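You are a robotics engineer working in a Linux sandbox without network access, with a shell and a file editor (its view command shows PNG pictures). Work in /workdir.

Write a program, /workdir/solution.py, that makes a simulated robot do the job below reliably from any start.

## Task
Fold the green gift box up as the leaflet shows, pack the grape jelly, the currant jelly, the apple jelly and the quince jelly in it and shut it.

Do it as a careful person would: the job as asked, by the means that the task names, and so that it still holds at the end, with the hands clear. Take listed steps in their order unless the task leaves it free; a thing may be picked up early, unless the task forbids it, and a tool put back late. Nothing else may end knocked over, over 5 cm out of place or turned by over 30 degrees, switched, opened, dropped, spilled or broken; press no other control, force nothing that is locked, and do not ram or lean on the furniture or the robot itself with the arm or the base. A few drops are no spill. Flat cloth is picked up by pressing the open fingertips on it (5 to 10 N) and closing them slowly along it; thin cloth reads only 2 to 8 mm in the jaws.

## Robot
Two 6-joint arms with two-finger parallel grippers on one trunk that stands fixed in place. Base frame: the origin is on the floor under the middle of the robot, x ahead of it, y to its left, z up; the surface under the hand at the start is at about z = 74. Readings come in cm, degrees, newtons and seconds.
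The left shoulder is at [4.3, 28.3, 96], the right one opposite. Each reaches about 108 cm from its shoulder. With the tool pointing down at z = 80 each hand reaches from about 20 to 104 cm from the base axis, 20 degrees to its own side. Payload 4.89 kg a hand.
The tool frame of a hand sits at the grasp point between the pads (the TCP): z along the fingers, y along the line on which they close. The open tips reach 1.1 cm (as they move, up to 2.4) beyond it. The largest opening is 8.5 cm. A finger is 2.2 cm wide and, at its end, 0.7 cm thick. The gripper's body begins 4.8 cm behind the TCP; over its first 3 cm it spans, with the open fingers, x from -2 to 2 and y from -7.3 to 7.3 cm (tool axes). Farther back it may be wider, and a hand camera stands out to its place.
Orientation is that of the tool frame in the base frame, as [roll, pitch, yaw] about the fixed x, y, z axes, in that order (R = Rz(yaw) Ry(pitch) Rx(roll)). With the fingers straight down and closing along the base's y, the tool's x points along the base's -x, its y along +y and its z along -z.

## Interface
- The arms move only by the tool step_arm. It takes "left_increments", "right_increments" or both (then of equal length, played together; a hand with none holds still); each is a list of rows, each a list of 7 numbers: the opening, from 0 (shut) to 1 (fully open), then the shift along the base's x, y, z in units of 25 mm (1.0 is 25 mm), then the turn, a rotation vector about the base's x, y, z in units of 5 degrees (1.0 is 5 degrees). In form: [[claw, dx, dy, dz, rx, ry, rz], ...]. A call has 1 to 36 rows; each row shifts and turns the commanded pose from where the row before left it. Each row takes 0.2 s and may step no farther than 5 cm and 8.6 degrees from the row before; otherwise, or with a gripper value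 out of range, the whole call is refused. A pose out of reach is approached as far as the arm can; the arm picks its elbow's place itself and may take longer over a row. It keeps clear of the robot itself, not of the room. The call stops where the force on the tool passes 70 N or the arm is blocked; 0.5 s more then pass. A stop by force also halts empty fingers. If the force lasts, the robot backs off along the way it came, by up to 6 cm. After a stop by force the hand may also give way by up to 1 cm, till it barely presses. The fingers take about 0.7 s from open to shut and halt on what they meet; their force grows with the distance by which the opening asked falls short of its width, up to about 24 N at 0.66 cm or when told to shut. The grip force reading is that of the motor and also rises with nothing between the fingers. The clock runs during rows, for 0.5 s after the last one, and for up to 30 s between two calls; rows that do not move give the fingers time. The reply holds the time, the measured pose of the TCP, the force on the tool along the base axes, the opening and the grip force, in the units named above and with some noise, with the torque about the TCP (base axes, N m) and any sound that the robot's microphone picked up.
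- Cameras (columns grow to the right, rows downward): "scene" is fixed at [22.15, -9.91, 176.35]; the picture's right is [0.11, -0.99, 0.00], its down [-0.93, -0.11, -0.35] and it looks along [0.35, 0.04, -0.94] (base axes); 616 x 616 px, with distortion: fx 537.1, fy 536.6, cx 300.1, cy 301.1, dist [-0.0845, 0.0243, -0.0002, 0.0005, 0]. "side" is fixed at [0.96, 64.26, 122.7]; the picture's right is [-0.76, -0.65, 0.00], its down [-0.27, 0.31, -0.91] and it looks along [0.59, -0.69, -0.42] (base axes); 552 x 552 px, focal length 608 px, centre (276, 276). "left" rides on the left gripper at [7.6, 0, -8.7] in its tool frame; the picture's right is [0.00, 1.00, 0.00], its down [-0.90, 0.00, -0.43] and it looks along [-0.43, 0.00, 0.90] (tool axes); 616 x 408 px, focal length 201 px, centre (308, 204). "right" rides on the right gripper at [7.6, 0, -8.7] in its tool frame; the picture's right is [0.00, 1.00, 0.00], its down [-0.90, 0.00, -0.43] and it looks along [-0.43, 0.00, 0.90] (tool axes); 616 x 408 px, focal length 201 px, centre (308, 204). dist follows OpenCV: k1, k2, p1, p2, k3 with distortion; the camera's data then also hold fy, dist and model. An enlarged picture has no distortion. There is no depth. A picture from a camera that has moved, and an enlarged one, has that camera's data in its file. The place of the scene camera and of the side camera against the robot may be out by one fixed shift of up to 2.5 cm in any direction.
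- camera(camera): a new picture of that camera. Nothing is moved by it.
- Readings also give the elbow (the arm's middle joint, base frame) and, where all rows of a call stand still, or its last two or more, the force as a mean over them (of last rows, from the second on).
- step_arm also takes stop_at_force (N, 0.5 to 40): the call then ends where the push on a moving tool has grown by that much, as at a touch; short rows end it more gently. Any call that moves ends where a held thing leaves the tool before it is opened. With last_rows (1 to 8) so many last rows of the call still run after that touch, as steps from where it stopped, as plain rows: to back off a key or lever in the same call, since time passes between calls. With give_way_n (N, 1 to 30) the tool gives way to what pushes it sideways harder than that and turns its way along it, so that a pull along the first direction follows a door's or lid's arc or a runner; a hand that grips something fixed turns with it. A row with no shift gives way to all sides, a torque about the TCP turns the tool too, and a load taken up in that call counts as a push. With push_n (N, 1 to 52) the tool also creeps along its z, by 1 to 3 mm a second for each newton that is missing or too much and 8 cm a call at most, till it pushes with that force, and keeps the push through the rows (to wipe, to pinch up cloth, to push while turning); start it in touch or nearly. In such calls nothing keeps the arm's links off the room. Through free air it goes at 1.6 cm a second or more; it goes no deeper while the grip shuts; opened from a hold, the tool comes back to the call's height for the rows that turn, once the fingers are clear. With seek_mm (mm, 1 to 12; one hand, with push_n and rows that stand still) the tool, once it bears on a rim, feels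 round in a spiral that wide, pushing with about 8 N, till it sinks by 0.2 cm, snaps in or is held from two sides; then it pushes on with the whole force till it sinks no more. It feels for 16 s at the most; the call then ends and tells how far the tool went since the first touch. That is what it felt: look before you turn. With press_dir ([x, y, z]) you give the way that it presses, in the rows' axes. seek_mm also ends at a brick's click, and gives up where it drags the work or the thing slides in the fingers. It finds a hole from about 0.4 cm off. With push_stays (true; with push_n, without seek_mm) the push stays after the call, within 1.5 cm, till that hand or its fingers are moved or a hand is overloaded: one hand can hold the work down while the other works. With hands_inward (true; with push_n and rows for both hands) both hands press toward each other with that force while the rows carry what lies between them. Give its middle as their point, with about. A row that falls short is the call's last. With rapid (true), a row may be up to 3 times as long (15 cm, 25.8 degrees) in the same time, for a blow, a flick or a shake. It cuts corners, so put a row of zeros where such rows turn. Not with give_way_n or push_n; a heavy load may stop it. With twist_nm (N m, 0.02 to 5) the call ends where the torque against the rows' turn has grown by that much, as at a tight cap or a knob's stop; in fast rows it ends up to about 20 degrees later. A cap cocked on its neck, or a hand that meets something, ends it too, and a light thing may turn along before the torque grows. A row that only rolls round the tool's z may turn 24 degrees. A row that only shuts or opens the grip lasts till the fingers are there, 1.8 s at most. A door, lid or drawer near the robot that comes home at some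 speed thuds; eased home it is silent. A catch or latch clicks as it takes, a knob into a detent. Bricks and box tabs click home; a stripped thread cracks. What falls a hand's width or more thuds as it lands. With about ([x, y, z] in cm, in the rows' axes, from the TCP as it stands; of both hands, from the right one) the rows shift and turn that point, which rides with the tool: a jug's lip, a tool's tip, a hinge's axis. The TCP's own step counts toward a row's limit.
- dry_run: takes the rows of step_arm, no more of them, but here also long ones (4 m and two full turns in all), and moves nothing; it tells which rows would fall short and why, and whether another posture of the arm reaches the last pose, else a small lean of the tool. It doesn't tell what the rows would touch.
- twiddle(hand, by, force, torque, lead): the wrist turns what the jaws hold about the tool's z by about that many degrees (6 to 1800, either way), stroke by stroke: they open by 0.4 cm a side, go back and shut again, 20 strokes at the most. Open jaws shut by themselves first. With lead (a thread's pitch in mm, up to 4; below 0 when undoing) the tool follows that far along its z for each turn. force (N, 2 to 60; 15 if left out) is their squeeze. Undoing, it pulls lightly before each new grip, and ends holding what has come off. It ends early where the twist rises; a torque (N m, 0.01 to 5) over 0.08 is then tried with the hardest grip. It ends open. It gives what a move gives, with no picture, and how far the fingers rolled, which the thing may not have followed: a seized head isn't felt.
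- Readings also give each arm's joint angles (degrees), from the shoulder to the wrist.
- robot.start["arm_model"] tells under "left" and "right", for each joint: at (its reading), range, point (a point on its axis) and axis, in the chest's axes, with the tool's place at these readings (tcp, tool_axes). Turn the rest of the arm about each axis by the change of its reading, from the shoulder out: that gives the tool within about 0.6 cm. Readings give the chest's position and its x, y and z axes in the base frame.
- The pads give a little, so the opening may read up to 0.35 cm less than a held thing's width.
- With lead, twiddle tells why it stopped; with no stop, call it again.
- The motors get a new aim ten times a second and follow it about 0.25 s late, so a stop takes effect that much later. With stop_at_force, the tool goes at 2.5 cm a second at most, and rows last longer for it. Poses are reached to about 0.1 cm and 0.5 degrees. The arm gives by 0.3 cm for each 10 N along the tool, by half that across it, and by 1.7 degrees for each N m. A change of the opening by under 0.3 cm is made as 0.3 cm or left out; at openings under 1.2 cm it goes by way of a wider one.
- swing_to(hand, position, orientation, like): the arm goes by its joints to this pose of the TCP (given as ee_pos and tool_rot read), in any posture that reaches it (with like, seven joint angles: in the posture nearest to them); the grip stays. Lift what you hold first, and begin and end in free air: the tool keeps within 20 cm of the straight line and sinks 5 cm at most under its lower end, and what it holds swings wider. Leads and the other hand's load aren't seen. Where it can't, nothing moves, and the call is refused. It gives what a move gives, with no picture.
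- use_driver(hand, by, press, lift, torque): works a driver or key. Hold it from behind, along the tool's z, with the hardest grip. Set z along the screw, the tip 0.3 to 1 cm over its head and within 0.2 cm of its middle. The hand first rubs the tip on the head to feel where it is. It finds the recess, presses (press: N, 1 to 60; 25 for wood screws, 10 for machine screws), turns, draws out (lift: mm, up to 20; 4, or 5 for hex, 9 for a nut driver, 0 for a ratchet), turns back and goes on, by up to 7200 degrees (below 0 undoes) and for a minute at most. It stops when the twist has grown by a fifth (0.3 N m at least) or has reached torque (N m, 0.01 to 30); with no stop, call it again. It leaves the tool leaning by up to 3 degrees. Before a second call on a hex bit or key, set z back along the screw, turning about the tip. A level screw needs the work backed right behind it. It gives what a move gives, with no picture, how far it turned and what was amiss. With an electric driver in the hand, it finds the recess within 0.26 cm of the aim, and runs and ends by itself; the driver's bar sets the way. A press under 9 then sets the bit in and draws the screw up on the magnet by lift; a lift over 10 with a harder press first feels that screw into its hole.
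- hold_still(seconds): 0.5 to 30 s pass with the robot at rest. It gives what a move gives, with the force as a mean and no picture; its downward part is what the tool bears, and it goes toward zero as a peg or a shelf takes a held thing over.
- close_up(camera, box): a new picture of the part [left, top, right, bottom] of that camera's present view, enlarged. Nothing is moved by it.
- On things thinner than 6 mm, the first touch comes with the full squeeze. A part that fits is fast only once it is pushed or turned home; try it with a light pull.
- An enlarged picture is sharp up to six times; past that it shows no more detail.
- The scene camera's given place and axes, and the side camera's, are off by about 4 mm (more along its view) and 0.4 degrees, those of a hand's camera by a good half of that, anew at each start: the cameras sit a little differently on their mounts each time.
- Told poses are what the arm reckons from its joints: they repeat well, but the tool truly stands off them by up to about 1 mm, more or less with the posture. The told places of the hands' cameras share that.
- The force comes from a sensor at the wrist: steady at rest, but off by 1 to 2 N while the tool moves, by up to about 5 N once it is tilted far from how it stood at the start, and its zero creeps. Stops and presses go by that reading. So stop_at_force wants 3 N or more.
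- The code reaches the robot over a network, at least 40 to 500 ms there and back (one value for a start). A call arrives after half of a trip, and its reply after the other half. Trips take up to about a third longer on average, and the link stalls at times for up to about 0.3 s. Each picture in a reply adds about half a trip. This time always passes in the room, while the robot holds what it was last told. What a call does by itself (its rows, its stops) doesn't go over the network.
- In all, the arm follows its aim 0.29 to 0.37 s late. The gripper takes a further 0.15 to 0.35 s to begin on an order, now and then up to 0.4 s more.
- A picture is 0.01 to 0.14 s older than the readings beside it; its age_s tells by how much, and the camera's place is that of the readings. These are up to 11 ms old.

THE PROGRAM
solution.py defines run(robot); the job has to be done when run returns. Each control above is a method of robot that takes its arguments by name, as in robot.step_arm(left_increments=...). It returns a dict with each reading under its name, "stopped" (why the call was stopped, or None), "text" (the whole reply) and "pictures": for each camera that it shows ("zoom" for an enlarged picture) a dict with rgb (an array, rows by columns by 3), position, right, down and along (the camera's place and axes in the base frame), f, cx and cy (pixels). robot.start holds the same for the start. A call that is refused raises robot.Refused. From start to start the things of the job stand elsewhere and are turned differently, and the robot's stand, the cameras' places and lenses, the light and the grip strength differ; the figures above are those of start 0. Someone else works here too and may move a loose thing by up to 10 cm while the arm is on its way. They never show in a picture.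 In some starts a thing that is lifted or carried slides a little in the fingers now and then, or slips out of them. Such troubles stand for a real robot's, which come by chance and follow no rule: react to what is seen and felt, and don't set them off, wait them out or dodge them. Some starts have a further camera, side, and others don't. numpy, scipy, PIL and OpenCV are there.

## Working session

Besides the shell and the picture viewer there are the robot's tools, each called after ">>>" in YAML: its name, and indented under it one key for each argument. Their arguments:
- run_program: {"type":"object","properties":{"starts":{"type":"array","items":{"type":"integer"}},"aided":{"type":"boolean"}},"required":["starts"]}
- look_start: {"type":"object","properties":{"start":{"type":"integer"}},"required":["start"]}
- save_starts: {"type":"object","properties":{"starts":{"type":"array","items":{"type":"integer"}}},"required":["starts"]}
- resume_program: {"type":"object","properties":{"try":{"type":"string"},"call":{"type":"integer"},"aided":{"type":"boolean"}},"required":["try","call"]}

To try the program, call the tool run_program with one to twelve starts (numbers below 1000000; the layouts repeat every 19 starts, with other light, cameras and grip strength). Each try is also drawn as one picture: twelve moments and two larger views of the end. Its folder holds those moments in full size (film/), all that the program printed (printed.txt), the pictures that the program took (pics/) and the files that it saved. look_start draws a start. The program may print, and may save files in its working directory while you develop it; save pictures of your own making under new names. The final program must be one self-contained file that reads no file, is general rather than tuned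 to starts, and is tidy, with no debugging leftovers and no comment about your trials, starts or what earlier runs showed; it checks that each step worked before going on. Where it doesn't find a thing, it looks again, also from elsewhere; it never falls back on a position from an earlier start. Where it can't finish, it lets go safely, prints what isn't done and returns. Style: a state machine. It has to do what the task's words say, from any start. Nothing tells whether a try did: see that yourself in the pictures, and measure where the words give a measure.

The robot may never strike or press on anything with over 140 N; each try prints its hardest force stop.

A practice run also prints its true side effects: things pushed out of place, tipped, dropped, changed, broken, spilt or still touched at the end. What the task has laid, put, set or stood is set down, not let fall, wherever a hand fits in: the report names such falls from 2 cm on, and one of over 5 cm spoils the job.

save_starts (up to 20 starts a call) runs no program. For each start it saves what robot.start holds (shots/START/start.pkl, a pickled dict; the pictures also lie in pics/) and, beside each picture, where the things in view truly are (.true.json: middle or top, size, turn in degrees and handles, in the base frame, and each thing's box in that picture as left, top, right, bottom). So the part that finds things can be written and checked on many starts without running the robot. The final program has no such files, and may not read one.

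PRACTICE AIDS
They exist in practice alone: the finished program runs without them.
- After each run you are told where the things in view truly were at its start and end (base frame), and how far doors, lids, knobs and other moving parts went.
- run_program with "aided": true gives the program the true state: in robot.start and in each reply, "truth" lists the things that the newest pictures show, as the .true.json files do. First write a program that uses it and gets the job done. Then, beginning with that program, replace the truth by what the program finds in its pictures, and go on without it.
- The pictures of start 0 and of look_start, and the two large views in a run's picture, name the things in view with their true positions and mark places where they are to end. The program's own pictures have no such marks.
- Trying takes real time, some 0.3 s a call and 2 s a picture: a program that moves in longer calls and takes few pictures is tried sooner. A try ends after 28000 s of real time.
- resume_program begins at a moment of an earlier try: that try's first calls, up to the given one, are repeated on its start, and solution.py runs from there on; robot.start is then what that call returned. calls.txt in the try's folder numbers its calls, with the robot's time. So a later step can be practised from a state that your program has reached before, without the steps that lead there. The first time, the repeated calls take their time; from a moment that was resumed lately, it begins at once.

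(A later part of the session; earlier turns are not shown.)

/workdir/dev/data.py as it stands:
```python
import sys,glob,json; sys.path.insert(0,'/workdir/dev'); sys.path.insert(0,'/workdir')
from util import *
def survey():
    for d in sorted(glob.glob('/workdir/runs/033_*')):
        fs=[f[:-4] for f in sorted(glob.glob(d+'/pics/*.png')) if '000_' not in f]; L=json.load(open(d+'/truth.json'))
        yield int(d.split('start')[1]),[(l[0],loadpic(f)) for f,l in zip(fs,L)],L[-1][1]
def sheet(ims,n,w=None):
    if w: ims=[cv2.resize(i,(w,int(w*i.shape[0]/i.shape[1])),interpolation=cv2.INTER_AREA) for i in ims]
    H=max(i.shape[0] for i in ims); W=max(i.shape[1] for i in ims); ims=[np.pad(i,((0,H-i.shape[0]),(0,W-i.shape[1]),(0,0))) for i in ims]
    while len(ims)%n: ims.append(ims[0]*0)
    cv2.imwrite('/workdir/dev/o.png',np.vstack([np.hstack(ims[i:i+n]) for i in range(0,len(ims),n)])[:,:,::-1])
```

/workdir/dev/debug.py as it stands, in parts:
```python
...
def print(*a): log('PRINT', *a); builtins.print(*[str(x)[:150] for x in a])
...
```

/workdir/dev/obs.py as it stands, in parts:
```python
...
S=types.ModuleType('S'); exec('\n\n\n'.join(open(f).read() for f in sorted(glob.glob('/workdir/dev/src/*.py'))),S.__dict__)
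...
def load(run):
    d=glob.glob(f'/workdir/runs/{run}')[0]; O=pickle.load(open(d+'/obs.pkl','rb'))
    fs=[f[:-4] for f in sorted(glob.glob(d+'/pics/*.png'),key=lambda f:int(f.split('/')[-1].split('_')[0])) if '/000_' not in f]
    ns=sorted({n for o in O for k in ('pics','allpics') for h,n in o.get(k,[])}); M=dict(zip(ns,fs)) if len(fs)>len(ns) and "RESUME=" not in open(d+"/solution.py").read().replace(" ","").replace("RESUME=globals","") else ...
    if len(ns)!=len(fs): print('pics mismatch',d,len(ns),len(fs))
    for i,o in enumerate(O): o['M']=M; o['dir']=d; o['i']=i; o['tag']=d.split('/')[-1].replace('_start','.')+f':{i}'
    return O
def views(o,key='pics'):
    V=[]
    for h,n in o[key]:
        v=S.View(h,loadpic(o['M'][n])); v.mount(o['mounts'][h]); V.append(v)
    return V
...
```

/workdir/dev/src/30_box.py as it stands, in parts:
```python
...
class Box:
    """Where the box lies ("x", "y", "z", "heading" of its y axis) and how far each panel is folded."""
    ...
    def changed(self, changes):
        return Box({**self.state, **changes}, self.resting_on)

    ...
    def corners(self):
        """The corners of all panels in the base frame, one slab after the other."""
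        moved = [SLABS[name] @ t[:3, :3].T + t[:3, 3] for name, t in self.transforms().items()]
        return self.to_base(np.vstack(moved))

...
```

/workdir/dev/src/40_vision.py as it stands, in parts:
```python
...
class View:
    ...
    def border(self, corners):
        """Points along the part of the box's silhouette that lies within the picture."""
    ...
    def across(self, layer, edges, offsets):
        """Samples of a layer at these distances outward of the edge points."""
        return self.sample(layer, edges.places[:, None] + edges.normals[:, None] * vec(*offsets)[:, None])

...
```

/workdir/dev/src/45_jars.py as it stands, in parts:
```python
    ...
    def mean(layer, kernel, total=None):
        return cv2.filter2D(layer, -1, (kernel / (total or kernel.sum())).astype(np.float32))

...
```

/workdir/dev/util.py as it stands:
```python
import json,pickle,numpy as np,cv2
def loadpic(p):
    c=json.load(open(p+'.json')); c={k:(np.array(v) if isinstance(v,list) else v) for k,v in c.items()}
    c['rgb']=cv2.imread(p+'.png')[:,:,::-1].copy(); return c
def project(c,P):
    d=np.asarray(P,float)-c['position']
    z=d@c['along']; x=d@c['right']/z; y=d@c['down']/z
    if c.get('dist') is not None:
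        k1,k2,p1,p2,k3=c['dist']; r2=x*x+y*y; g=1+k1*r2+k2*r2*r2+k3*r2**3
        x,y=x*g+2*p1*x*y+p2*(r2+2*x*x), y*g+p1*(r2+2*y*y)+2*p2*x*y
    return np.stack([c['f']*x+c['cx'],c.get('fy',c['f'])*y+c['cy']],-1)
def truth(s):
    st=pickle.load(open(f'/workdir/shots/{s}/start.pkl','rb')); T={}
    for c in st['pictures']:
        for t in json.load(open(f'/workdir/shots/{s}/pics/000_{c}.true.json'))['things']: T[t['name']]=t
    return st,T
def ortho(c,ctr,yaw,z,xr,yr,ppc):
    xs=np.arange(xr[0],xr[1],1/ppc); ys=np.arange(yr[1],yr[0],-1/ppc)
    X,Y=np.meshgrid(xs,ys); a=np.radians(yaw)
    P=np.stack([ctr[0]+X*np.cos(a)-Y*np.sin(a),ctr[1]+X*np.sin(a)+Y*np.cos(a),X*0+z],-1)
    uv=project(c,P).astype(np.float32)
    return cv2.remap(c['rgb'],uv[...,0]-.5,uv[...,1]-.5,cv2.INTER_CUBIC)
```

```bash
cd /workdir
python dev/sum.py 040 8; grep -h "sight" runs/040*/log.txt | awk '{for(i=1;i<=NF;i++) if($i ~ /^s0\./) print $4, $i}' | sort | awk '{a[$1]=a[$1]" "substr($2,3)} END{for(k in a) print k, a[k]}'
```

```text
#39 L1 call 420 t=800.6 real 1348 qmin 0.72 tabs 1 OK nearsi(76.0,-13.5,85)!(78.3, -13.3, 96) farsid(71.0,-12.0,100) backwa(71.0,-10.5,80)!(71.4, -10.9, 85) backwa(71.0,-10.5,80) backwa(71.0,-10.5,80) stboxo(73.0,-10.5,81)
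#40 L2 call 426 t=824.2 real 1381 qmin 0.72 tabs 1 OK farsid(71.0,3.0,-85)!(74.4, 3.1, -94) farsid(71.0,3.0,-85)!(72.8, 3.1, -90) lockfr(82.0,3.0,-110)!(78.4, 3.7, -101) lockfr(82.0,3.0,-110)!(80.4, 3.5, -106) lockfr(82.0,3.0,-110) stboxo(80.0,1.5,-108)
#41 L3 call 354 t=716.5 real 1228 qmin 0.76 tabs 1 OK farsid(60.0,4.5,-90)!(63.0, 4.3, -96) lockfr(62.0,7.5,-80)!(62.4, 6.9, -84)
#43 L5 call 351 t=714.4 real 1230 qmin 0.75 tabs 1 OK farsid(60.0,-7.5,-90)!(61.2, -5.7, -92) backwa(64.0,4.5,-90)
#45 L7 call 355 t=759.3 real 1288 qmin 0.67 tabs 1 OK farsid(71.0,-4.5,-70)!(73.6, -4.4, -77) farsid(71.0,-4.5,-70)
    flap wings: obs22 c210 (70.9,-4.7,-71)L q0.67 e(-0.11,0.01,0.1)
#47 L9 call 387 t=896.0 real 1487 qmin 0.7 tabs 1 OK farsid(64.0,-7.5,-85)!(65.4, -7.3, -86) backwa(70.0,-3.0,-90)
    pack the quince jelly: the move was stopped: stopped in row 6 (right hand): the held thing left the tool; the commanded pose is now the measured one
    pack quince jelly: righting quince [ 0.34 -0.94 0. ]
    pack quince jelly: moved in hand quince [ 0.1 0. -1.26] 91 4.0
    pack quince jelly: moved in hand quince [-0.2 -1.02 -0.61] 0 4.09
#49 L11 call 333 t=672.2 real 1168 qmin 0.75 tabs 1 OK nearsi(71.0,3.0,-90)!(70.4, 2.9, -82)
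#51 L13 call 365 t=759.2 real 1292 qmin 0.75 tabs 1 OK farsid(70.0,7.5,-90)!(71.5, 7.3, -95) backwa(72.0,12.0,-85) stboxo(74.0,10.5,-86)
#52 L14 call 361 t=744.2 real 1278 qmin 0.63 tabs 1 OK nearsi(71.0,10.5,-75)!(70.3, 9.0, -72) fronte(68.0,12.0,-90)!(68.1, 11.5, -85) stboxo(71.0,9.0,-84)
    pack grape jelly: obs31 c282 (70.2,9.3,-85) q0.63 e(-0.09,0.10,0.6)
#53 L15 call 333 t=784.6 real 1292 qmin 0.73 tabs 1 OK nearsi(68.0,-9.0,85)!(67.9, -9.6, 92)
#54 L16 call 347 t=786.3 real 1368 qmin 0.71 tabs 1 OK nearsi(70.0,-1.5,-70) stboxo(70.0,4.5,-68)!(70.1, 3.1, -69)
    flap wings: obs20 c191 (69.2,-1.5,-67)L q0.71 e(-0.36,-0.02,1.4)
#61 L4 call 371 t=745.6 real 1360 qmin 0.75 tabs 2 OK fronte(65.0,-24.0,110)!(65.1, -22.7, 103) backwa(68.0,-18.0,85)!(67.9, -18.6, 89) stboxo(69.0,-16.5,89)
apple  .67 .69 .69 .70 .70 .71 .72 .72 .72 .72 .72 .76 .77 .78 .79 .80 .81 .81 .82 .82 .82 .82 .83 .83
grape  .70 .73 .74 .75 .75 .76 .76 .76 .77 .77 .77 .77 .77 .78 .78 .78 .78 .80 .80 .80 .81 .81 .82 .86
quince  .73 .74 .74 .75 .76 .76 .76 .78 .78 .78 .78 .78 .82 .85 .86 .86 .87 .88 .88 .88 .89 .90 .91 .91 .92 .92 .97
currant  .72 .73 .74 .75 .75 .75 .76 .77 .77 .77 .77 .78 .79 .82 .82 .83 .83 .83 .83 .84 .84 .84 .85 .85
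```

View /workdir/runs/040_start47/film.png

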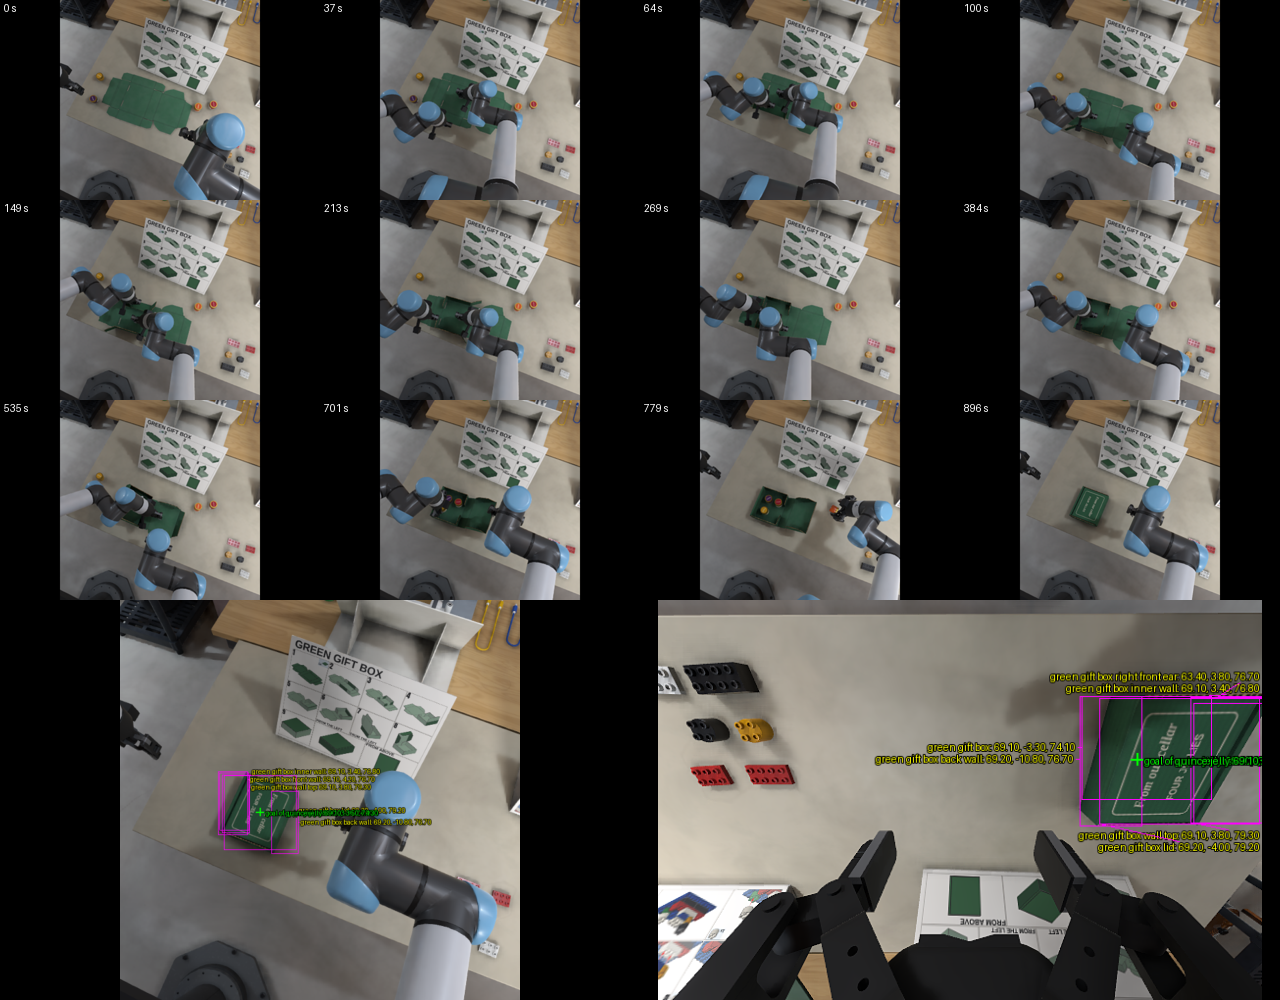

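```bash
cd /workdir && cat dev/src/40_vision.py && python dev/obs.py runs/040_start52:31 runs/040_start45:22; cat dev/obs.py | head -40
```

```text
# -------------------------------------------------------------------------------------- vision

MOUNT_SPREAD = vec(0.25, 0.25, 0.25, 0.3, 0.3, 0.3)  # how far a hand camera may sit off its told pose
EDGE_BLEED = 0.3  # pixels by which the brighter table spreads over the card's edge


class View:
    """One picture of a hand camera, with its green parts picked out."""

    def __init__(self, hand, picture):
        self.hand = hand
        self.told_place = vec(*picture["position"])
        self.told_axes = np.array([picture["right"], picture["down"], picture["along"]], float).T
        self.focal, self.middle = float(picture["f"]), vec(picture["cx"], picture["cy"]) - 0.5
        self.mount(np.zeros(6))
        self.rgb = np.asarray(picture["rgb"], np.float32)
        red, green, blue = cv2.split(cv2.GaussianBlur(self.rgb, (0, 0), 0.7))
        self.size = green.shape
        self.greenness = (green - red) / (green + red + 12)
        self.green = (self.greenness > 0.085) & (green > 1.06 * blue + 1)
        self.bright = (self.greenness < 0.05) & (green > 0.42 * np.percentile(green, 85)) & (blue < 1.12 * green)
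        self.evidence = self.green.astype(np.float32) - self.bright  # for the box +1, against it -1

    def mount(self, error):
        self.place = self.told_place + self.told_axes @ error[:3]
        self.axes = self.told_axes @ Rotation.from_rotvec(error[3:], degrees=True).as_matrix()

    def project(self, points):
        """Pixels of base-frame points, and their depths."""
        seen = (points - self.place) @ self.axes
        depth = seen[..., 2]
        return self.middle + self.focal * seen[..., :2] / np.maximum(depth, 0.5)[..., None], depth

    def on_plane(self, pixels, height):
        """Where the rays through these pixels meet the level plane at this height."""
        rays = np.concatenate([(pixels - self.middle) / self.focal, np.ones_like(pixels[..., :1])], -1) @ self.axes.T
        return self.place + rays * ((height - self.place[2]) / np.minimum(rays[..., 2], -1e-3))[..., None]

    def sample(self, layer, pixels, smooth=cv2.INTER_LINEAR):
        pixels = pixels.astype(np.float32)
        return cv2.remap(np.asarray(layer, np.float32), pixels[..., 0], pixels[..., 1], smooth)

    def outlines(self, corners):
        """The pixels of the box's corners and, for each panel in front of the camera, its outline's indices."""
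        pixels, depth = self.project(corners)
        loops = [index[cv2.convexHull(pixels[index].astype(np.float32), returnPoints=False).ravel()]
                 for index in np.split(np.arange(len(corners)), SLAB_ENDS[:-1]) if depth[index].min() > 1.5]
        return pixels, loops

    def silhouette(self, pixels, loops):
        mask = np.zeros(self.size, np.uint8)
        for loop in loops:
            cv2.fillConvexPoly(mask, np.round(pixels[loop] * 8).astype(np.int32), 1, shift=3)
        return mask

    def border(self, corners):
        """Points along the part of the box's silhouette that lies within the picture."""
        pixels, loops = self.outlines(corners)
        first, second, parts = [0], [1], [0.0]
        for loop in loops:
            for a, b in zip(loop, np.roll(loop, -1)):
                count = int(min(np.linalg.norm(pixels[b] - pixels[a]), 900) / 5)
                first += [a] * count
                second += [b] * count
                parts += [(k + 0.5) / count for k in range(count)]
        first, second, parts = np.array(first), np.array(second), np.array(parts)[:, None]
        normals = (pixels[second] - pixels[first]) @ np.array([[0.0, -1.0], [1.0, 0.0]])
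        normals /= np.linalg.norm(normals, axis=1, keepdims=True) + 1e-9
        edges = Edges(first, second, parts, normals, pixels[first] * (1 - parts) + pixels[second] * parts)
        outer = self.across(self.silhouette(pixels, loops), edges, (2, 4)).max(1) < 0.3
        inside = (np.abs(edges.places - self.middle) < self.middle - 3).all(1)
        return edges, outer & inside & (parts[:, 0] > 0)

    def across(self, layer, edges, offsets):
        """Samples of a layer at these distances outward of the edge points."""
        return self.sample(layer, edges.places[:, None] + edges.normals[:, None] * vec(*offsets)[:, None])

    def match_edges(self, corners, reach):
        """Pairs points of the silhouette with the green's edge within `reach` pixels of them."""
        edges, usable = self.border(corners)
        offsets = np.arange(-reach - 4, reach + 5)
        greenness, green, bright = (self.across(layer, edges, offsets)
                                    for layer in (self.greenness, self.green, self.bright))
        drop = greenness[:, 3:-5] - greenness[:, 5:-3]
        merit = drop * (green[:, 1:-7] > 0.5) * (bright[:, 7:-1] > 0.5) * np.exp(-0.5 * (offsets[4:-4] / reach) ** 2)
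        best = np.clip(merit.argmax(1), 1, drop.shape[1] - 2)
        before, peak, after = (drop[np.arange(len(best)), best + k] for k in (-1, 0, 1))
        fraction = np.clip(0.5 * (before - after) / np.minimum(before - 2 * peak + after, -1e-6), -1, 1)
        gap = offsets[4:-4][best] + fraction + EDGE_BLEED
        edges = edges._replace(places=edges.places + edges.normals * gap[:, None])
        return Edges(*(field[usable & (merit.max(1) > 0.035)] for field in edges))

    def verdicts(self, corners):
        """How many points of the silhouette the picture bears out, and how many it speaks against."""
        edges, usable = self.border(corners)
        inner, outer = (self.across(self.evidence, edges, offsets).mean(1) for offsets in ((-7, -5), (5, 7)))
        return vec((usable & (inner > 0.5) & (outer < -0.5)).sum(), (usable & ((inner < -0.5) | (outer > 0.5))).sum())


class Edges(namedtuple("Edges", "first second parts normals places")):
    """Points on the panels' edges, each between two corners, and their places in a picture."""

    def gaps(self, pixels):
        points = pixels[self.first] * (1 - self.parts) + pixels[self.second] * self.parts
        return ((points - self.places) * self.normals).sum(1)


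def fit_box(box, views, spread, mounts=None, reaches=(12, 8, 5, 3, 3)):
    """Fits the named parts of the box's state (name: expected error) to the green's edges in the views.

    With `mounts` (hand: six errors) the cameras' mounts are fitted too, in place.
    """
    names, hands = list(spread), list(mounts or ())
    sigma = np.concatenate([[spread[name] for name in names], *[MOUNT_SPREAD] * len(hands)])
    prior = np.concatenate([[box[name] for name in names], np.zeros(6 * len(hands))])
    values = np.concatenate([prior[:len(names)], *[mounts[hand] for hand in hands]])

    def apply(trial):
        for hand, error in zip(hands, trial[len(names):].reshape(-1, 6)):
            mounts[hand] = error
            for view in views:
                if view.hand == hand:
                    view.mount(error)
        return box.changed(dict(zip(names, trial)))

    def gaps(trial, matches):
        corners = apply(trial).corners()
        return np.concatenate([edges.gaps(view.project(corners)[0]) for view, edges in matches])

    for reach in reaches:
        corners = apply(values).corners()
        matches = [(view, view.match_edges(corners, reach)) for view in views]
        gap = gaps(values, matches)
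        slopes = np.stack([(gaps(values + 0.01 * unit, matches) - gap) / 0.01 for unit in np.eye(len(values))], 1)
        step = np.zeros(len(values))
        for tolerance in np.geomspace(reach, max(0.6, reach / 5), 4):
            weights = 0.25 / (1 + ((gap + slopes @ step) / tolerance) ** 2) ** 2
            information = slopes.T @ (slopes * weights[:, None]) + np.diag(sigma ** -2.0)
            step = -np.linalg.solve(information, slopes.T @ (weights * gap) + (values - prior) / sigma ** 2)
        values = values + step
    return apply(values)


def table_grid(centre, half_size, cell):
    """Base-frame points of a square patch at the centre's height; rows run along x, columns along y."""
    steps = np.arange(-half_size, half_size + cell / 2, cell)
    return centre + np.stack(np.meshgrid(steps, steps, [0.0], indexing="ij"), -1)[:, :, 0]


def search_box(box, views, distance, turns):
    """The shift (up to `distance`) and the turn that lay the box's silhouette best on the green."""
    cell, half = 0.5, 36.0
    wide = table_grid(box.origin, half + distance, cell)
    seen = []
    for view in views:
        pixels, depth = view.project(wide)
        seen.append(view.sample(view.evidence, pixels) * (depth > 1.5).astype(np.float32))
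    best = (-np.inf, {})
    for angle in turns:
        corners = box.changed({"heading": box["heading"] + angle}).corners()
        score = 0
        for view, evidence in zip(views, seen):
            shadow = view.place + (corners - view.place) * (
                (view.place[2] - box["z"]) / np.maximum(view.place[2] - corners[:, 2:], 2.0))
            cells = ((shadow - box.origin)[:, 1::-1] + half) / cell
            template = np.zeros((int(2 * half / cell) + 1,) * 2, np.float32)
            for slab in np.split(cells, SLAB_ENDS[:-1]):
                cv2.fillConvexPoly(template, cv2.convexHull(np.round(slab * 8).astype(np.int32)), 1.0, shift=3)
            score = score + cv2.matchTemplate(evidence, template, cv2.TM_CCORR)
        if score.max() > best[0]:
            dx, dy = np.array(np.unravel_index(score.argmax(), score.shape)) * cell - distance
            best = (score.max(), {"x": box["x"] + dx, "y": box["y"] + dy, "heading": wrap(box["heading"] + angle)})
    return box.changed(best[1])


def agreement(box, views):
    """The evidence summed over the box's silhouettes."""
    corners = box.corners()
    return sum(float(view.evidence[view.silhouette(*view.outlines(corners)) > 0].sum()) for view in views)


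def fit_quality(box, views):
    """The share of the box's silhouette that the views bear out; low, too, if they show little of it."""
    borne_out, against = sum(view.verdicts(box.corners()) for view in views)
    return borne_out / (borne_out + against + 5)


def locate_box(box, views, doubtful, distance=13.0):
    """The box as the views show it.  It may have been moved, and the doubtful panels may be at any angle."""
    place = {"x": 1.0, "y": 1.0, "heading": 3.0}

    def scan(guess, name):
        angles = np.arange(-60.0 if "ear" in name else 0.0, 103.0, 6.0)
        options = [guess.changed({name: angle}) for angle in (guess[name], *angles)]
        return max(options, key=lambda option: agreement(option, views) - 1.5 * abs(option[name] - box[name]))

    def refine(guess):
        guess = fit_box(guess, views, place, reaches=(14, 9, 6))
        for name in doubtful:
            guess = scan(guess, name)
        spread = {**place, **{name: 2.0 for name in PANELS if abs(box[name]) > 5}, **dict.fromkeys(doubtful, 6.0)}
        fitted = fit_box(guess, views, spread, reaches=(8, 5, 3, 3))
        return guess.changed({name: fitted[name] for name in (*place, *doubtful)})

    guesses = [box]
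    if not box.lid_lies_flat and box["lid"] < 15:  # the empty box rests as well on its open lid as on its floor
        guesses.append(Box(box.state, "lid" if box.resting_on == "floor" else "floor"))
    moved = [search_box(guess, views, distance, range(-30, 31, 5)) for guess in guesses]
    guesses += [guess for guess in moved if guess.apart(box) > 1.5]
    return max(map(refine, guesses), key=lambda guess: agreement(guess, views))
"""helpers for recorded observations"""
import sys,glob,pickle,types,time; sys.path.insert(0,'/workdir/dev')
from util import *
from data import sheet
S=types.ModuleType('S'); exec('\n\n\n'.join(open(f).read() for f in sorted(glob.glob('/workdir/dev/src/*.py'))),S.__dict__)
np.set_printoptions(precision=2,suppress=True,linewidth=200)
def load(run):
    d=glob.glob(f'/workdir/runs/{run}')[0]; O=pickle.load(open(d+'/obs.pkl','rb'))
    fs=[f[:-4] for f in sorted(glob.glob(d+'/pics/*.png'),key=lambda f:int(f.split('/')[-1].split('_')[0])) if '/000_' not in f]
    ns=sorted({n for o in O for k in ('pics','allpics') for h,n in o.get(k,[])}); M=dict(zip(ns,fs)) if len(fs)>len(ns) and "RESUME=" not in open(d+"/solution.py").read().replace(" ","").replace("RESUME=globals","") else dict(zip(ns[::-1],fs[::-1]))
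    if len(ns)!=len(fs): print('pics mismatch',d,len(ns),len(fs))
    for i,o in enumerate(O): o['M']=M; o['dir']=d; o['i']=i; o['tag']=d.split('/')[-1].replace('_start','.')+f':{i}'
    return O
def views(o,key='pics'):
    V=[]
    for h,n in o[key]:
        v=S.View(h,loadpic(o['M'][n])); v.mount(o['mounts'][h]); V.append(v)
    return V
def truebox(o):
    return S.Box({**o['after'],**{k:v for k,v in o['true'].items() if not k.startswith('age')}},o['on'])
def overlay(v,boxes):
    im=v.rgb.astype(np.uint8).copy()
    for b,col in boxes:
        px,loops=v.outlines(b.corners())
        for l in loops: cv2.polylines(im,[np.round(px[l]*8).astype(np.int32)],True,col,1,cv2.LINE_AA,3)
    return im
if __name__=='__main__':
    ims=[]
    for a in sys.argv[1:]:
        r,i=a.split(':'); o=load(r)[int(i)]
        for v in views(o): ims.append(overlay(v,[(S.Box(o['after'],o['on']),(255,0,0)),(truebox(o),(255,255,0))] if 'after' in o else []))
    sheet(ims,2)Traceback (most recent call last):
  File "/workdir/dev/obs.py", line 30, in <module>
    r,i=a.split(':'); o=load(r)[int(i)]
                        ~~~~^^^
  File "/workdir/dev/obs.py", line 8, in load
    d=glob.glob(f'/workdir/runs/{run}')[0]; O=pickle.load(open(d+'/obs.pkl','rb'))
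      ~~~~~~~~~~~~~~~~~~~~~~~~~~~~~~~~~^^^
IndexError: list index out of range
```

```bash
cd /workdir && python dev/obs.py 040_start52:31 040_start45:22 && cat dev/src/60_bench.py
```

```text
# --------------------------------------------------------------------------- moves at the box

HALF_FINGER = 1.1
TABLE_MIDDLE = (70.0, -5.0)  # the middle of where the robot searches
UNSEEN_BLANK = Box({"x": 70.0, "y": 0.0, "z": 74.0, "heading": 0.0})
SURVEY_STATIONS = (
    {"left": Pose(vec(58, 20, 110), pointing_down(180), 1.0), "right": Pose(vec(58, -24, 110), pointing_down(180), 1.0)},
    {"left": Pose(vec(72, 22, 108), pointing_down(90), 1.0), "right": Pose(vec(72, -30, 108), pointing_down(-90), 1.0)})
FURTHER_STATIONS = (
    {"left": Pose(vec(62, 38, 100), pointing_down(180), 1.0), "right": Pose(vec(62, -45, 100), pointing_down(180), 1.0)},
    {"left": Pose(vec(80, 34, 104), pointing_down(180), 1.0), "right": Pose(vec(80, -38, 104), pointing_down(180), 1.0)})


def require(condition, trouble):
    if not condition:
        raise Setback(trouble)


def camera_turn(axes):
    """How far the hand's camera is turned away from facing the robot."""
    return np.degrees(np.arctan2(-axes[1, 0], -axes[0, 0]))


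class Bench:
    """What the robot knows of the table, and the looks and moves that the job's steps are made of."""

    def __init__(self, robot):
        self.robot, self.arms = robot, Arms(robot)
        self.mounts = {hand: np.zeros(6) for hand in HANDS}
        self.box, self.table = UNSEEN_BLANK, None
        self.views = []  # the newest ones
        self.jars = {}  # name: place

    # ---- poses

    @property
    def hands(self):
        """The hand on the side of the box's front and the hand on the side of its lid."""
        return HANDS if self.box.axes[1, 1] < 0 else HANDS[::-1]

    def tool(self, camera=0.0, lean=0.0):
        """Tool axes with the camera toward this heading of the box frame and the wrist leaning to the lid."""
        local = self.box.axes @ turn((-1, 0, 0), lean) @ pointing_down(camera)
        return np.stack([local[:, 0], np.cross(local[:, 2], local[:, 0]), local[:, 2]], 1)

    def at(self, point, axes, grip=0.0):
        """The pose with the fingertips at this point of the box frame."""
        return Pose(self.box.to_base(point) - axes[:, 2] * finger_reach(grip), axes, grip)

    def bearing(self, point, side, camera, lean, depth=0.0):
        """The pose in which the shut fingers, from this side along y, bear the point `depth` above their tips."""
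        c, s = cos_sin(lean)
        return self.at(point + depth * vec(0, -s, -c) + side * HALF_FINGER * vec(0, c, -s), self.tool(camera, lean))

    def shifted(self, pose, by):
        return pose._replace(place=pose.place + self.box.axes @ by)

    def tip(self, hand):
        return self.box.from_base(self.arms.tip(hand))

    def force(self, hand):
        return self.arms.force(hand) @ self.box.axes

    # ---- moves

    def free_height(self):
        return max(8.0, self.box.corners()[:, 2].max() - self.box["z"] + 2.5)

    def raised(self, pose, height=None):
        tip = pose.place[2] + pose.axes[2, 2] * finger_reach(pose.grip) - self.box["z"]
        return pose._replace(place=pose.place + UP * max(0.0, (height or self.free_height()) - tip))

    def route(self, hand, goal, *via, height=None):
        """Up, across to above the goal and down to it.  Wide turns go by way of the camera facing the robot."""
        start, end = self.raised(self.arms.pose(hand), height), self.raised(goal, height)
        turns = camera_turn(start.axes), camera_turn(end.axes)
        if abs(turns[0] - turns[1]) > 120 and not via:
            via = [Pose((start.place + end.place) / 2, pointing_down(180 + np.mean(turns)), goal.grip)]
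        return [*(within_reach(hand, self.raised(pose, height)) for pose in (start, *via, end)), goal]

    def go(self, goals):
        self.arms.travel({hand: self.route(hand, goal) for hand, goal in goals.items()})

    def shift(self, hand, by, **options):
        return self.arms.move(hand, self.shifted(self.arms.aim[hand], by), **options)

    def ease(self, hand, *poses):
        """A slow move on which the hand should meet nothing."""
        require(not self.arms.move(hand, *poses, touch=8.0), "something is in the hand's way")

    def land(self, hand, point, axes, grip=0.0):
        """From above, sets the fingertips down on the surface that is at this point."""
        point = vec(*point)
        self.arms.holding.discard(hand)
        touched = self.arms.move(hand, self.at(point + 0.7 * UP, axes, grip), touch=4.0) or self.arms.move(
            hand, self.at(point - 0.8 * UP, axes, grip), touch=4.0, shift=0.4)
        require(touched and abs(self.tip(hand)[2] - point[2]) < 0.7, "the fingers did not land where expected")

    def press(self, hand, force):
        """Presses down with this force and keeps it up while the other hand works."""
        for _ in range(3):
            missing = force - self.force(hand)[2]
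            if abs(missing) < 0.12 * force + 1:
                break
            self.shift(hand, missing * vec(0.0065, 0, -1 / 34), shift=0.5)
        self.arms.holding.add(hand)

    # ---- looks

    def shoot(self, hands=HANDS):
        views = [View(hand, self.robot.camera(camera=hand)["pictures"][hand]) for hand in hands]
        for view in views:
            view.mount(self.mounts[view.hand])
        return views

    def observe(self, expected=None):
        """Looks from where the hands are.  Panels with an expected angle may turn out to be at any other."""
        self.views = self.shoot()
        self.accept(locate_box(self.box.changed(expected or {}), self.views, list(expected or ())))

    def accept(self, box):
        require(fit_quality(box, self.views) > 0.62, "the box does not look as it should")
        self.box = box

    def confirm(self):
        """Makes sure that the box has stayed in its place while the hands were on their way."""
        before = self.box
        self.observe()
        require(self.box.apart(before) < 1.5, "the box has been moved")

    def park(self, front=(0, -16), lid=(0, 16)):
        height = max(12.0 if self.box.lid_lies_flat else 17.0, self.free_height())
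        self.go({hand: within_reach(hand, self.at((*spot, height), self.tool()))
                 for hand, spot in zip(self.hands, (front, lid))})

    def look(self, expected=None, **spots):
        """Takes the hands off the box and looks at it from above, once more if it is not where it was."""
        self.box = self.box.changed(expected or {})
        for _ in range(3):
            before = self.box
            self.park(**spots)
            self.observe({name: self.box[name] for name in expected or ()})
            if self.box.apart(before) < 4.0:
                break

    def overlook(self, stations):
        """The views from high above the table, a pair for each station."""
        pairs = []
        for station in stations:
            self.arms.travel({hand: self.route(hand, pose, height=26.0) for hand, pose in station.items()})
            pairs.append(self.shoot())
        return pairs

    # ---- room to work

    def nearer_hand(self, *places):
        return max(HANDS, key=lambda hand: min(spare_reach(hand, place + 34 * UP) for place in places))

    def stand_aside(self, hand, *places):
        """A pose for this hand, out of the way of the other one's work at these places."""
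        side = 1 if hand == "left" else -1
        y = side * max(20.0, max(side * place[1] for place in places) + 28.0)
        return Pose(vec(min(self.box["x"], 70.0), y, self.box["z"] + 22.0), pointing_down(180), 1.0)

    def hover(self, spots, *places):
        """Brings these hands above their spots of the box; a hand with none keeps away from the places."""
        self.go({hand: self.at((*spots[hand], self.free_height()), self.tool()) if hand in spots
                 else self.stand_aside(hand, *places) for hand in HANDS})

    def drag(self, goal):
        """Slides the box to the goal's place with fingertips pressed on its floor and, to turn it, on its lid."""
        def usable(hand, spot):
            places = np.array([box.to_base((*spot, 0)) for box in (self.box, goal)])
            return spare_reach(hand, places + 35 * UP).min() > 0 and self.table.from_edge(places).min() > 1

        front, lid = self.hands
        spots = {front: (0, -3), lid: (0, 24) if usable(lid, (0, 24)) else (0, 15)}
        if not (self.box.lid_lies_flat and all(usable(hand, spot) for hand, spot in spots.items())):
            spots = {self.nearer_hand(self.box.origin, goal.origin): (0, 1)}
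        self.hover(spots, self.box.origin, goal.origin)
        self.confirm()
        for hand, spot in spots.items():
            self.land(hand, (*spot, CARD), self.tool())
        for hand in spots:
            self.press(hand, 15.0)

        def moved(pose, part):
            swing = turn(UP, part * wrap(goal["heading"] - self.box["heading"]))
            middle = self.box.origin + part * (goal.origin - self.box.origin)
            return Pose(middle + swing @ (pose.place - self.box.origin), swing @ pose.axes, 0.0)

        parts = (0.2, 0.4, 0.6, 0.8, 1.0, 1.0, 1.0)
        self.arms.play({hand: [moved(self.arms.aim[hand], part) for part in parts] for hand in spots}, 1.2, 2.5)
        self.arms.play({hand: [self.shifted(self.arms.aim[hand], 1.5 * UP)] for hand in spots}, 0.5)
        self.box = goal
        self.look()

    def make_room(self, needs):
        """Drags the box to where the first of these needs is met, and if possible the later ones too."""
        for _ in range(3):
            for jar in find_jars(self.views, self.box.origin, 50.0, 0.25):
                if jar.score > 0.6 and 2 < np.linalg.norm(jar.place - self.jars.get(jar.name, jar.place)) < 12:
                    self.jars[jar.name] = jar.place
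            goal = better_place(self.box, needs, self.table, list(self.jars.values()))
            if goal is None:
                return
            self.drag(goal)
```

View /workdir/dev/o.png

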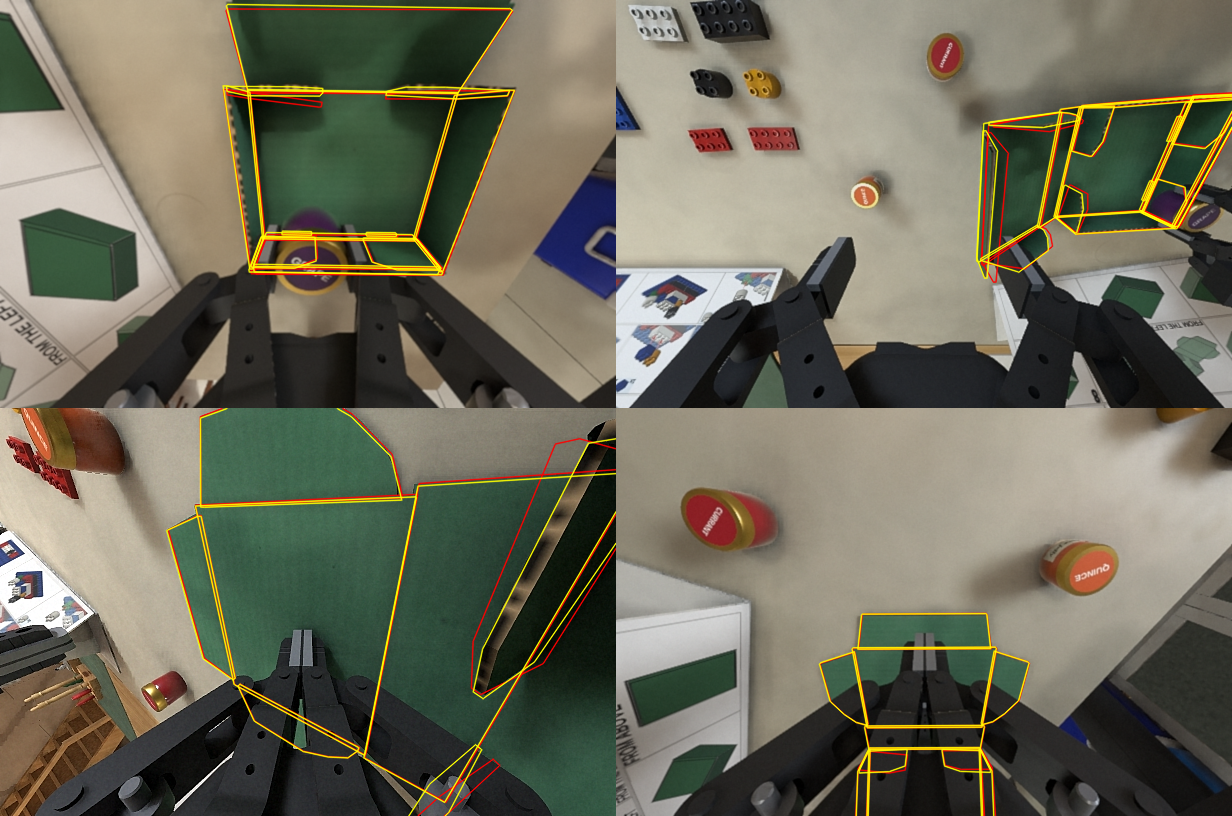

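```bash
cd /workdir && cat > dev/t12.py <<'EOF'
"""fit_quality for right and wrong fits"""
from obs import *
rng=np.random.default_rng(0)
def q(b,V,mode):
    B=A=0
    for v in V:
        edges,usable=v.border(b.corners())
        if mode==0: inner=v.across(v.evidence,edges,(-7,-5)).mean(1)
        elif mode==1: inner=np.maximum(v.across(v.evidence,edges,(-7,-5)).mean(1),v.across(v.evidence,edges,(-12,-10)).mean(1))
        else: inner=v.across(v.evidence,edges,(-10,-8)).mean(1)
        outer=v.across(v.evidence,edges,(5,7)).mean(1)
        B+=(usable&(inner>.5)&(outer<-.5)).sum(); A+=(usable&((inner<-.5)|(outer>.5))).sum()
    return B/(B+A+5)
R=[]
for d in sorted(glob.glob('/workdir/runs/040*')):
    for o in load(d.split('/')[-1]):
        if 'after' not in o or o['i']<2: continue
        V=views(o); b=S.Box(o['after'],o['on']); row=[]
        a=rng.uniform(0,6.28)
        for sh,t in ((0,0),(1,0),(2,0),(4,0),(0,10)):
            bb=b.changed({'x':b['x']+sh*np.cos(a),'y':b['y']+sh*np.sin(a),'heading':b['heading']+t})
            row.append([q(bb,V,m) for m in range(3)])
        R.append(row)
R=np.array(R); print(R.shape)
for m in range(3):
    print('mode',m)
    for k,n in enumerate(('right','1cm','2cm','4cm','10deg')): print('  ',n,np.percentile(R[:,k,m],[0,1,5,50,95,99,100]))
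EOF
time python dev/t12.py
```

```text
(408, 5, 3)
mode 0
   right [0.63 0.71 0.76 0.95 0.98 0.98 0.99]
   1cm [0.1  0.14 0.2  0.39 0.65 0.73 0.94]
   2cm [0.   0.01 0.02 0.12 0.38 0.53 0.59]
   4cm [0.   0.   0.   0.04 0.24 0.4  0.46]
   10deg [0.06 0.1  0.14 0.25 0.4  0.49 0.53]
mode 1
   right [0.68 0.73 0.78 0.97 0.98 0.99 0.99]
   1cm [0.13 0.25 0.33 0.6  0.85 0.9  0.96]
   2cm [0.01 0.04 0.07 0.23 0.48 0.61 0.76]
   4cm [0.   0.   0.01 0.08 0.32 0.45 0.53]
   10deg [0.06 0.12 0.16 0.36 0.56 0.72 0.74]
mode 2
   right [0.68 0.72 0.77 0.95 0.98 0.98 0.99]
   1cm [0.13 0.2  0.27 0.53 0.79 0.85 0.93]
   2cm [0.01 0.02 0.04 0.18 0.44 0.56 0.61]
   4cm [0.   0.   0.01 0.06 0.28 0.44 0.51]
   10deg [0.06 0.12 0.15 0.32 0.48 0.64 0.67]
real	0m39.415s
user	0m36.076s
sys	0m1.299s
```

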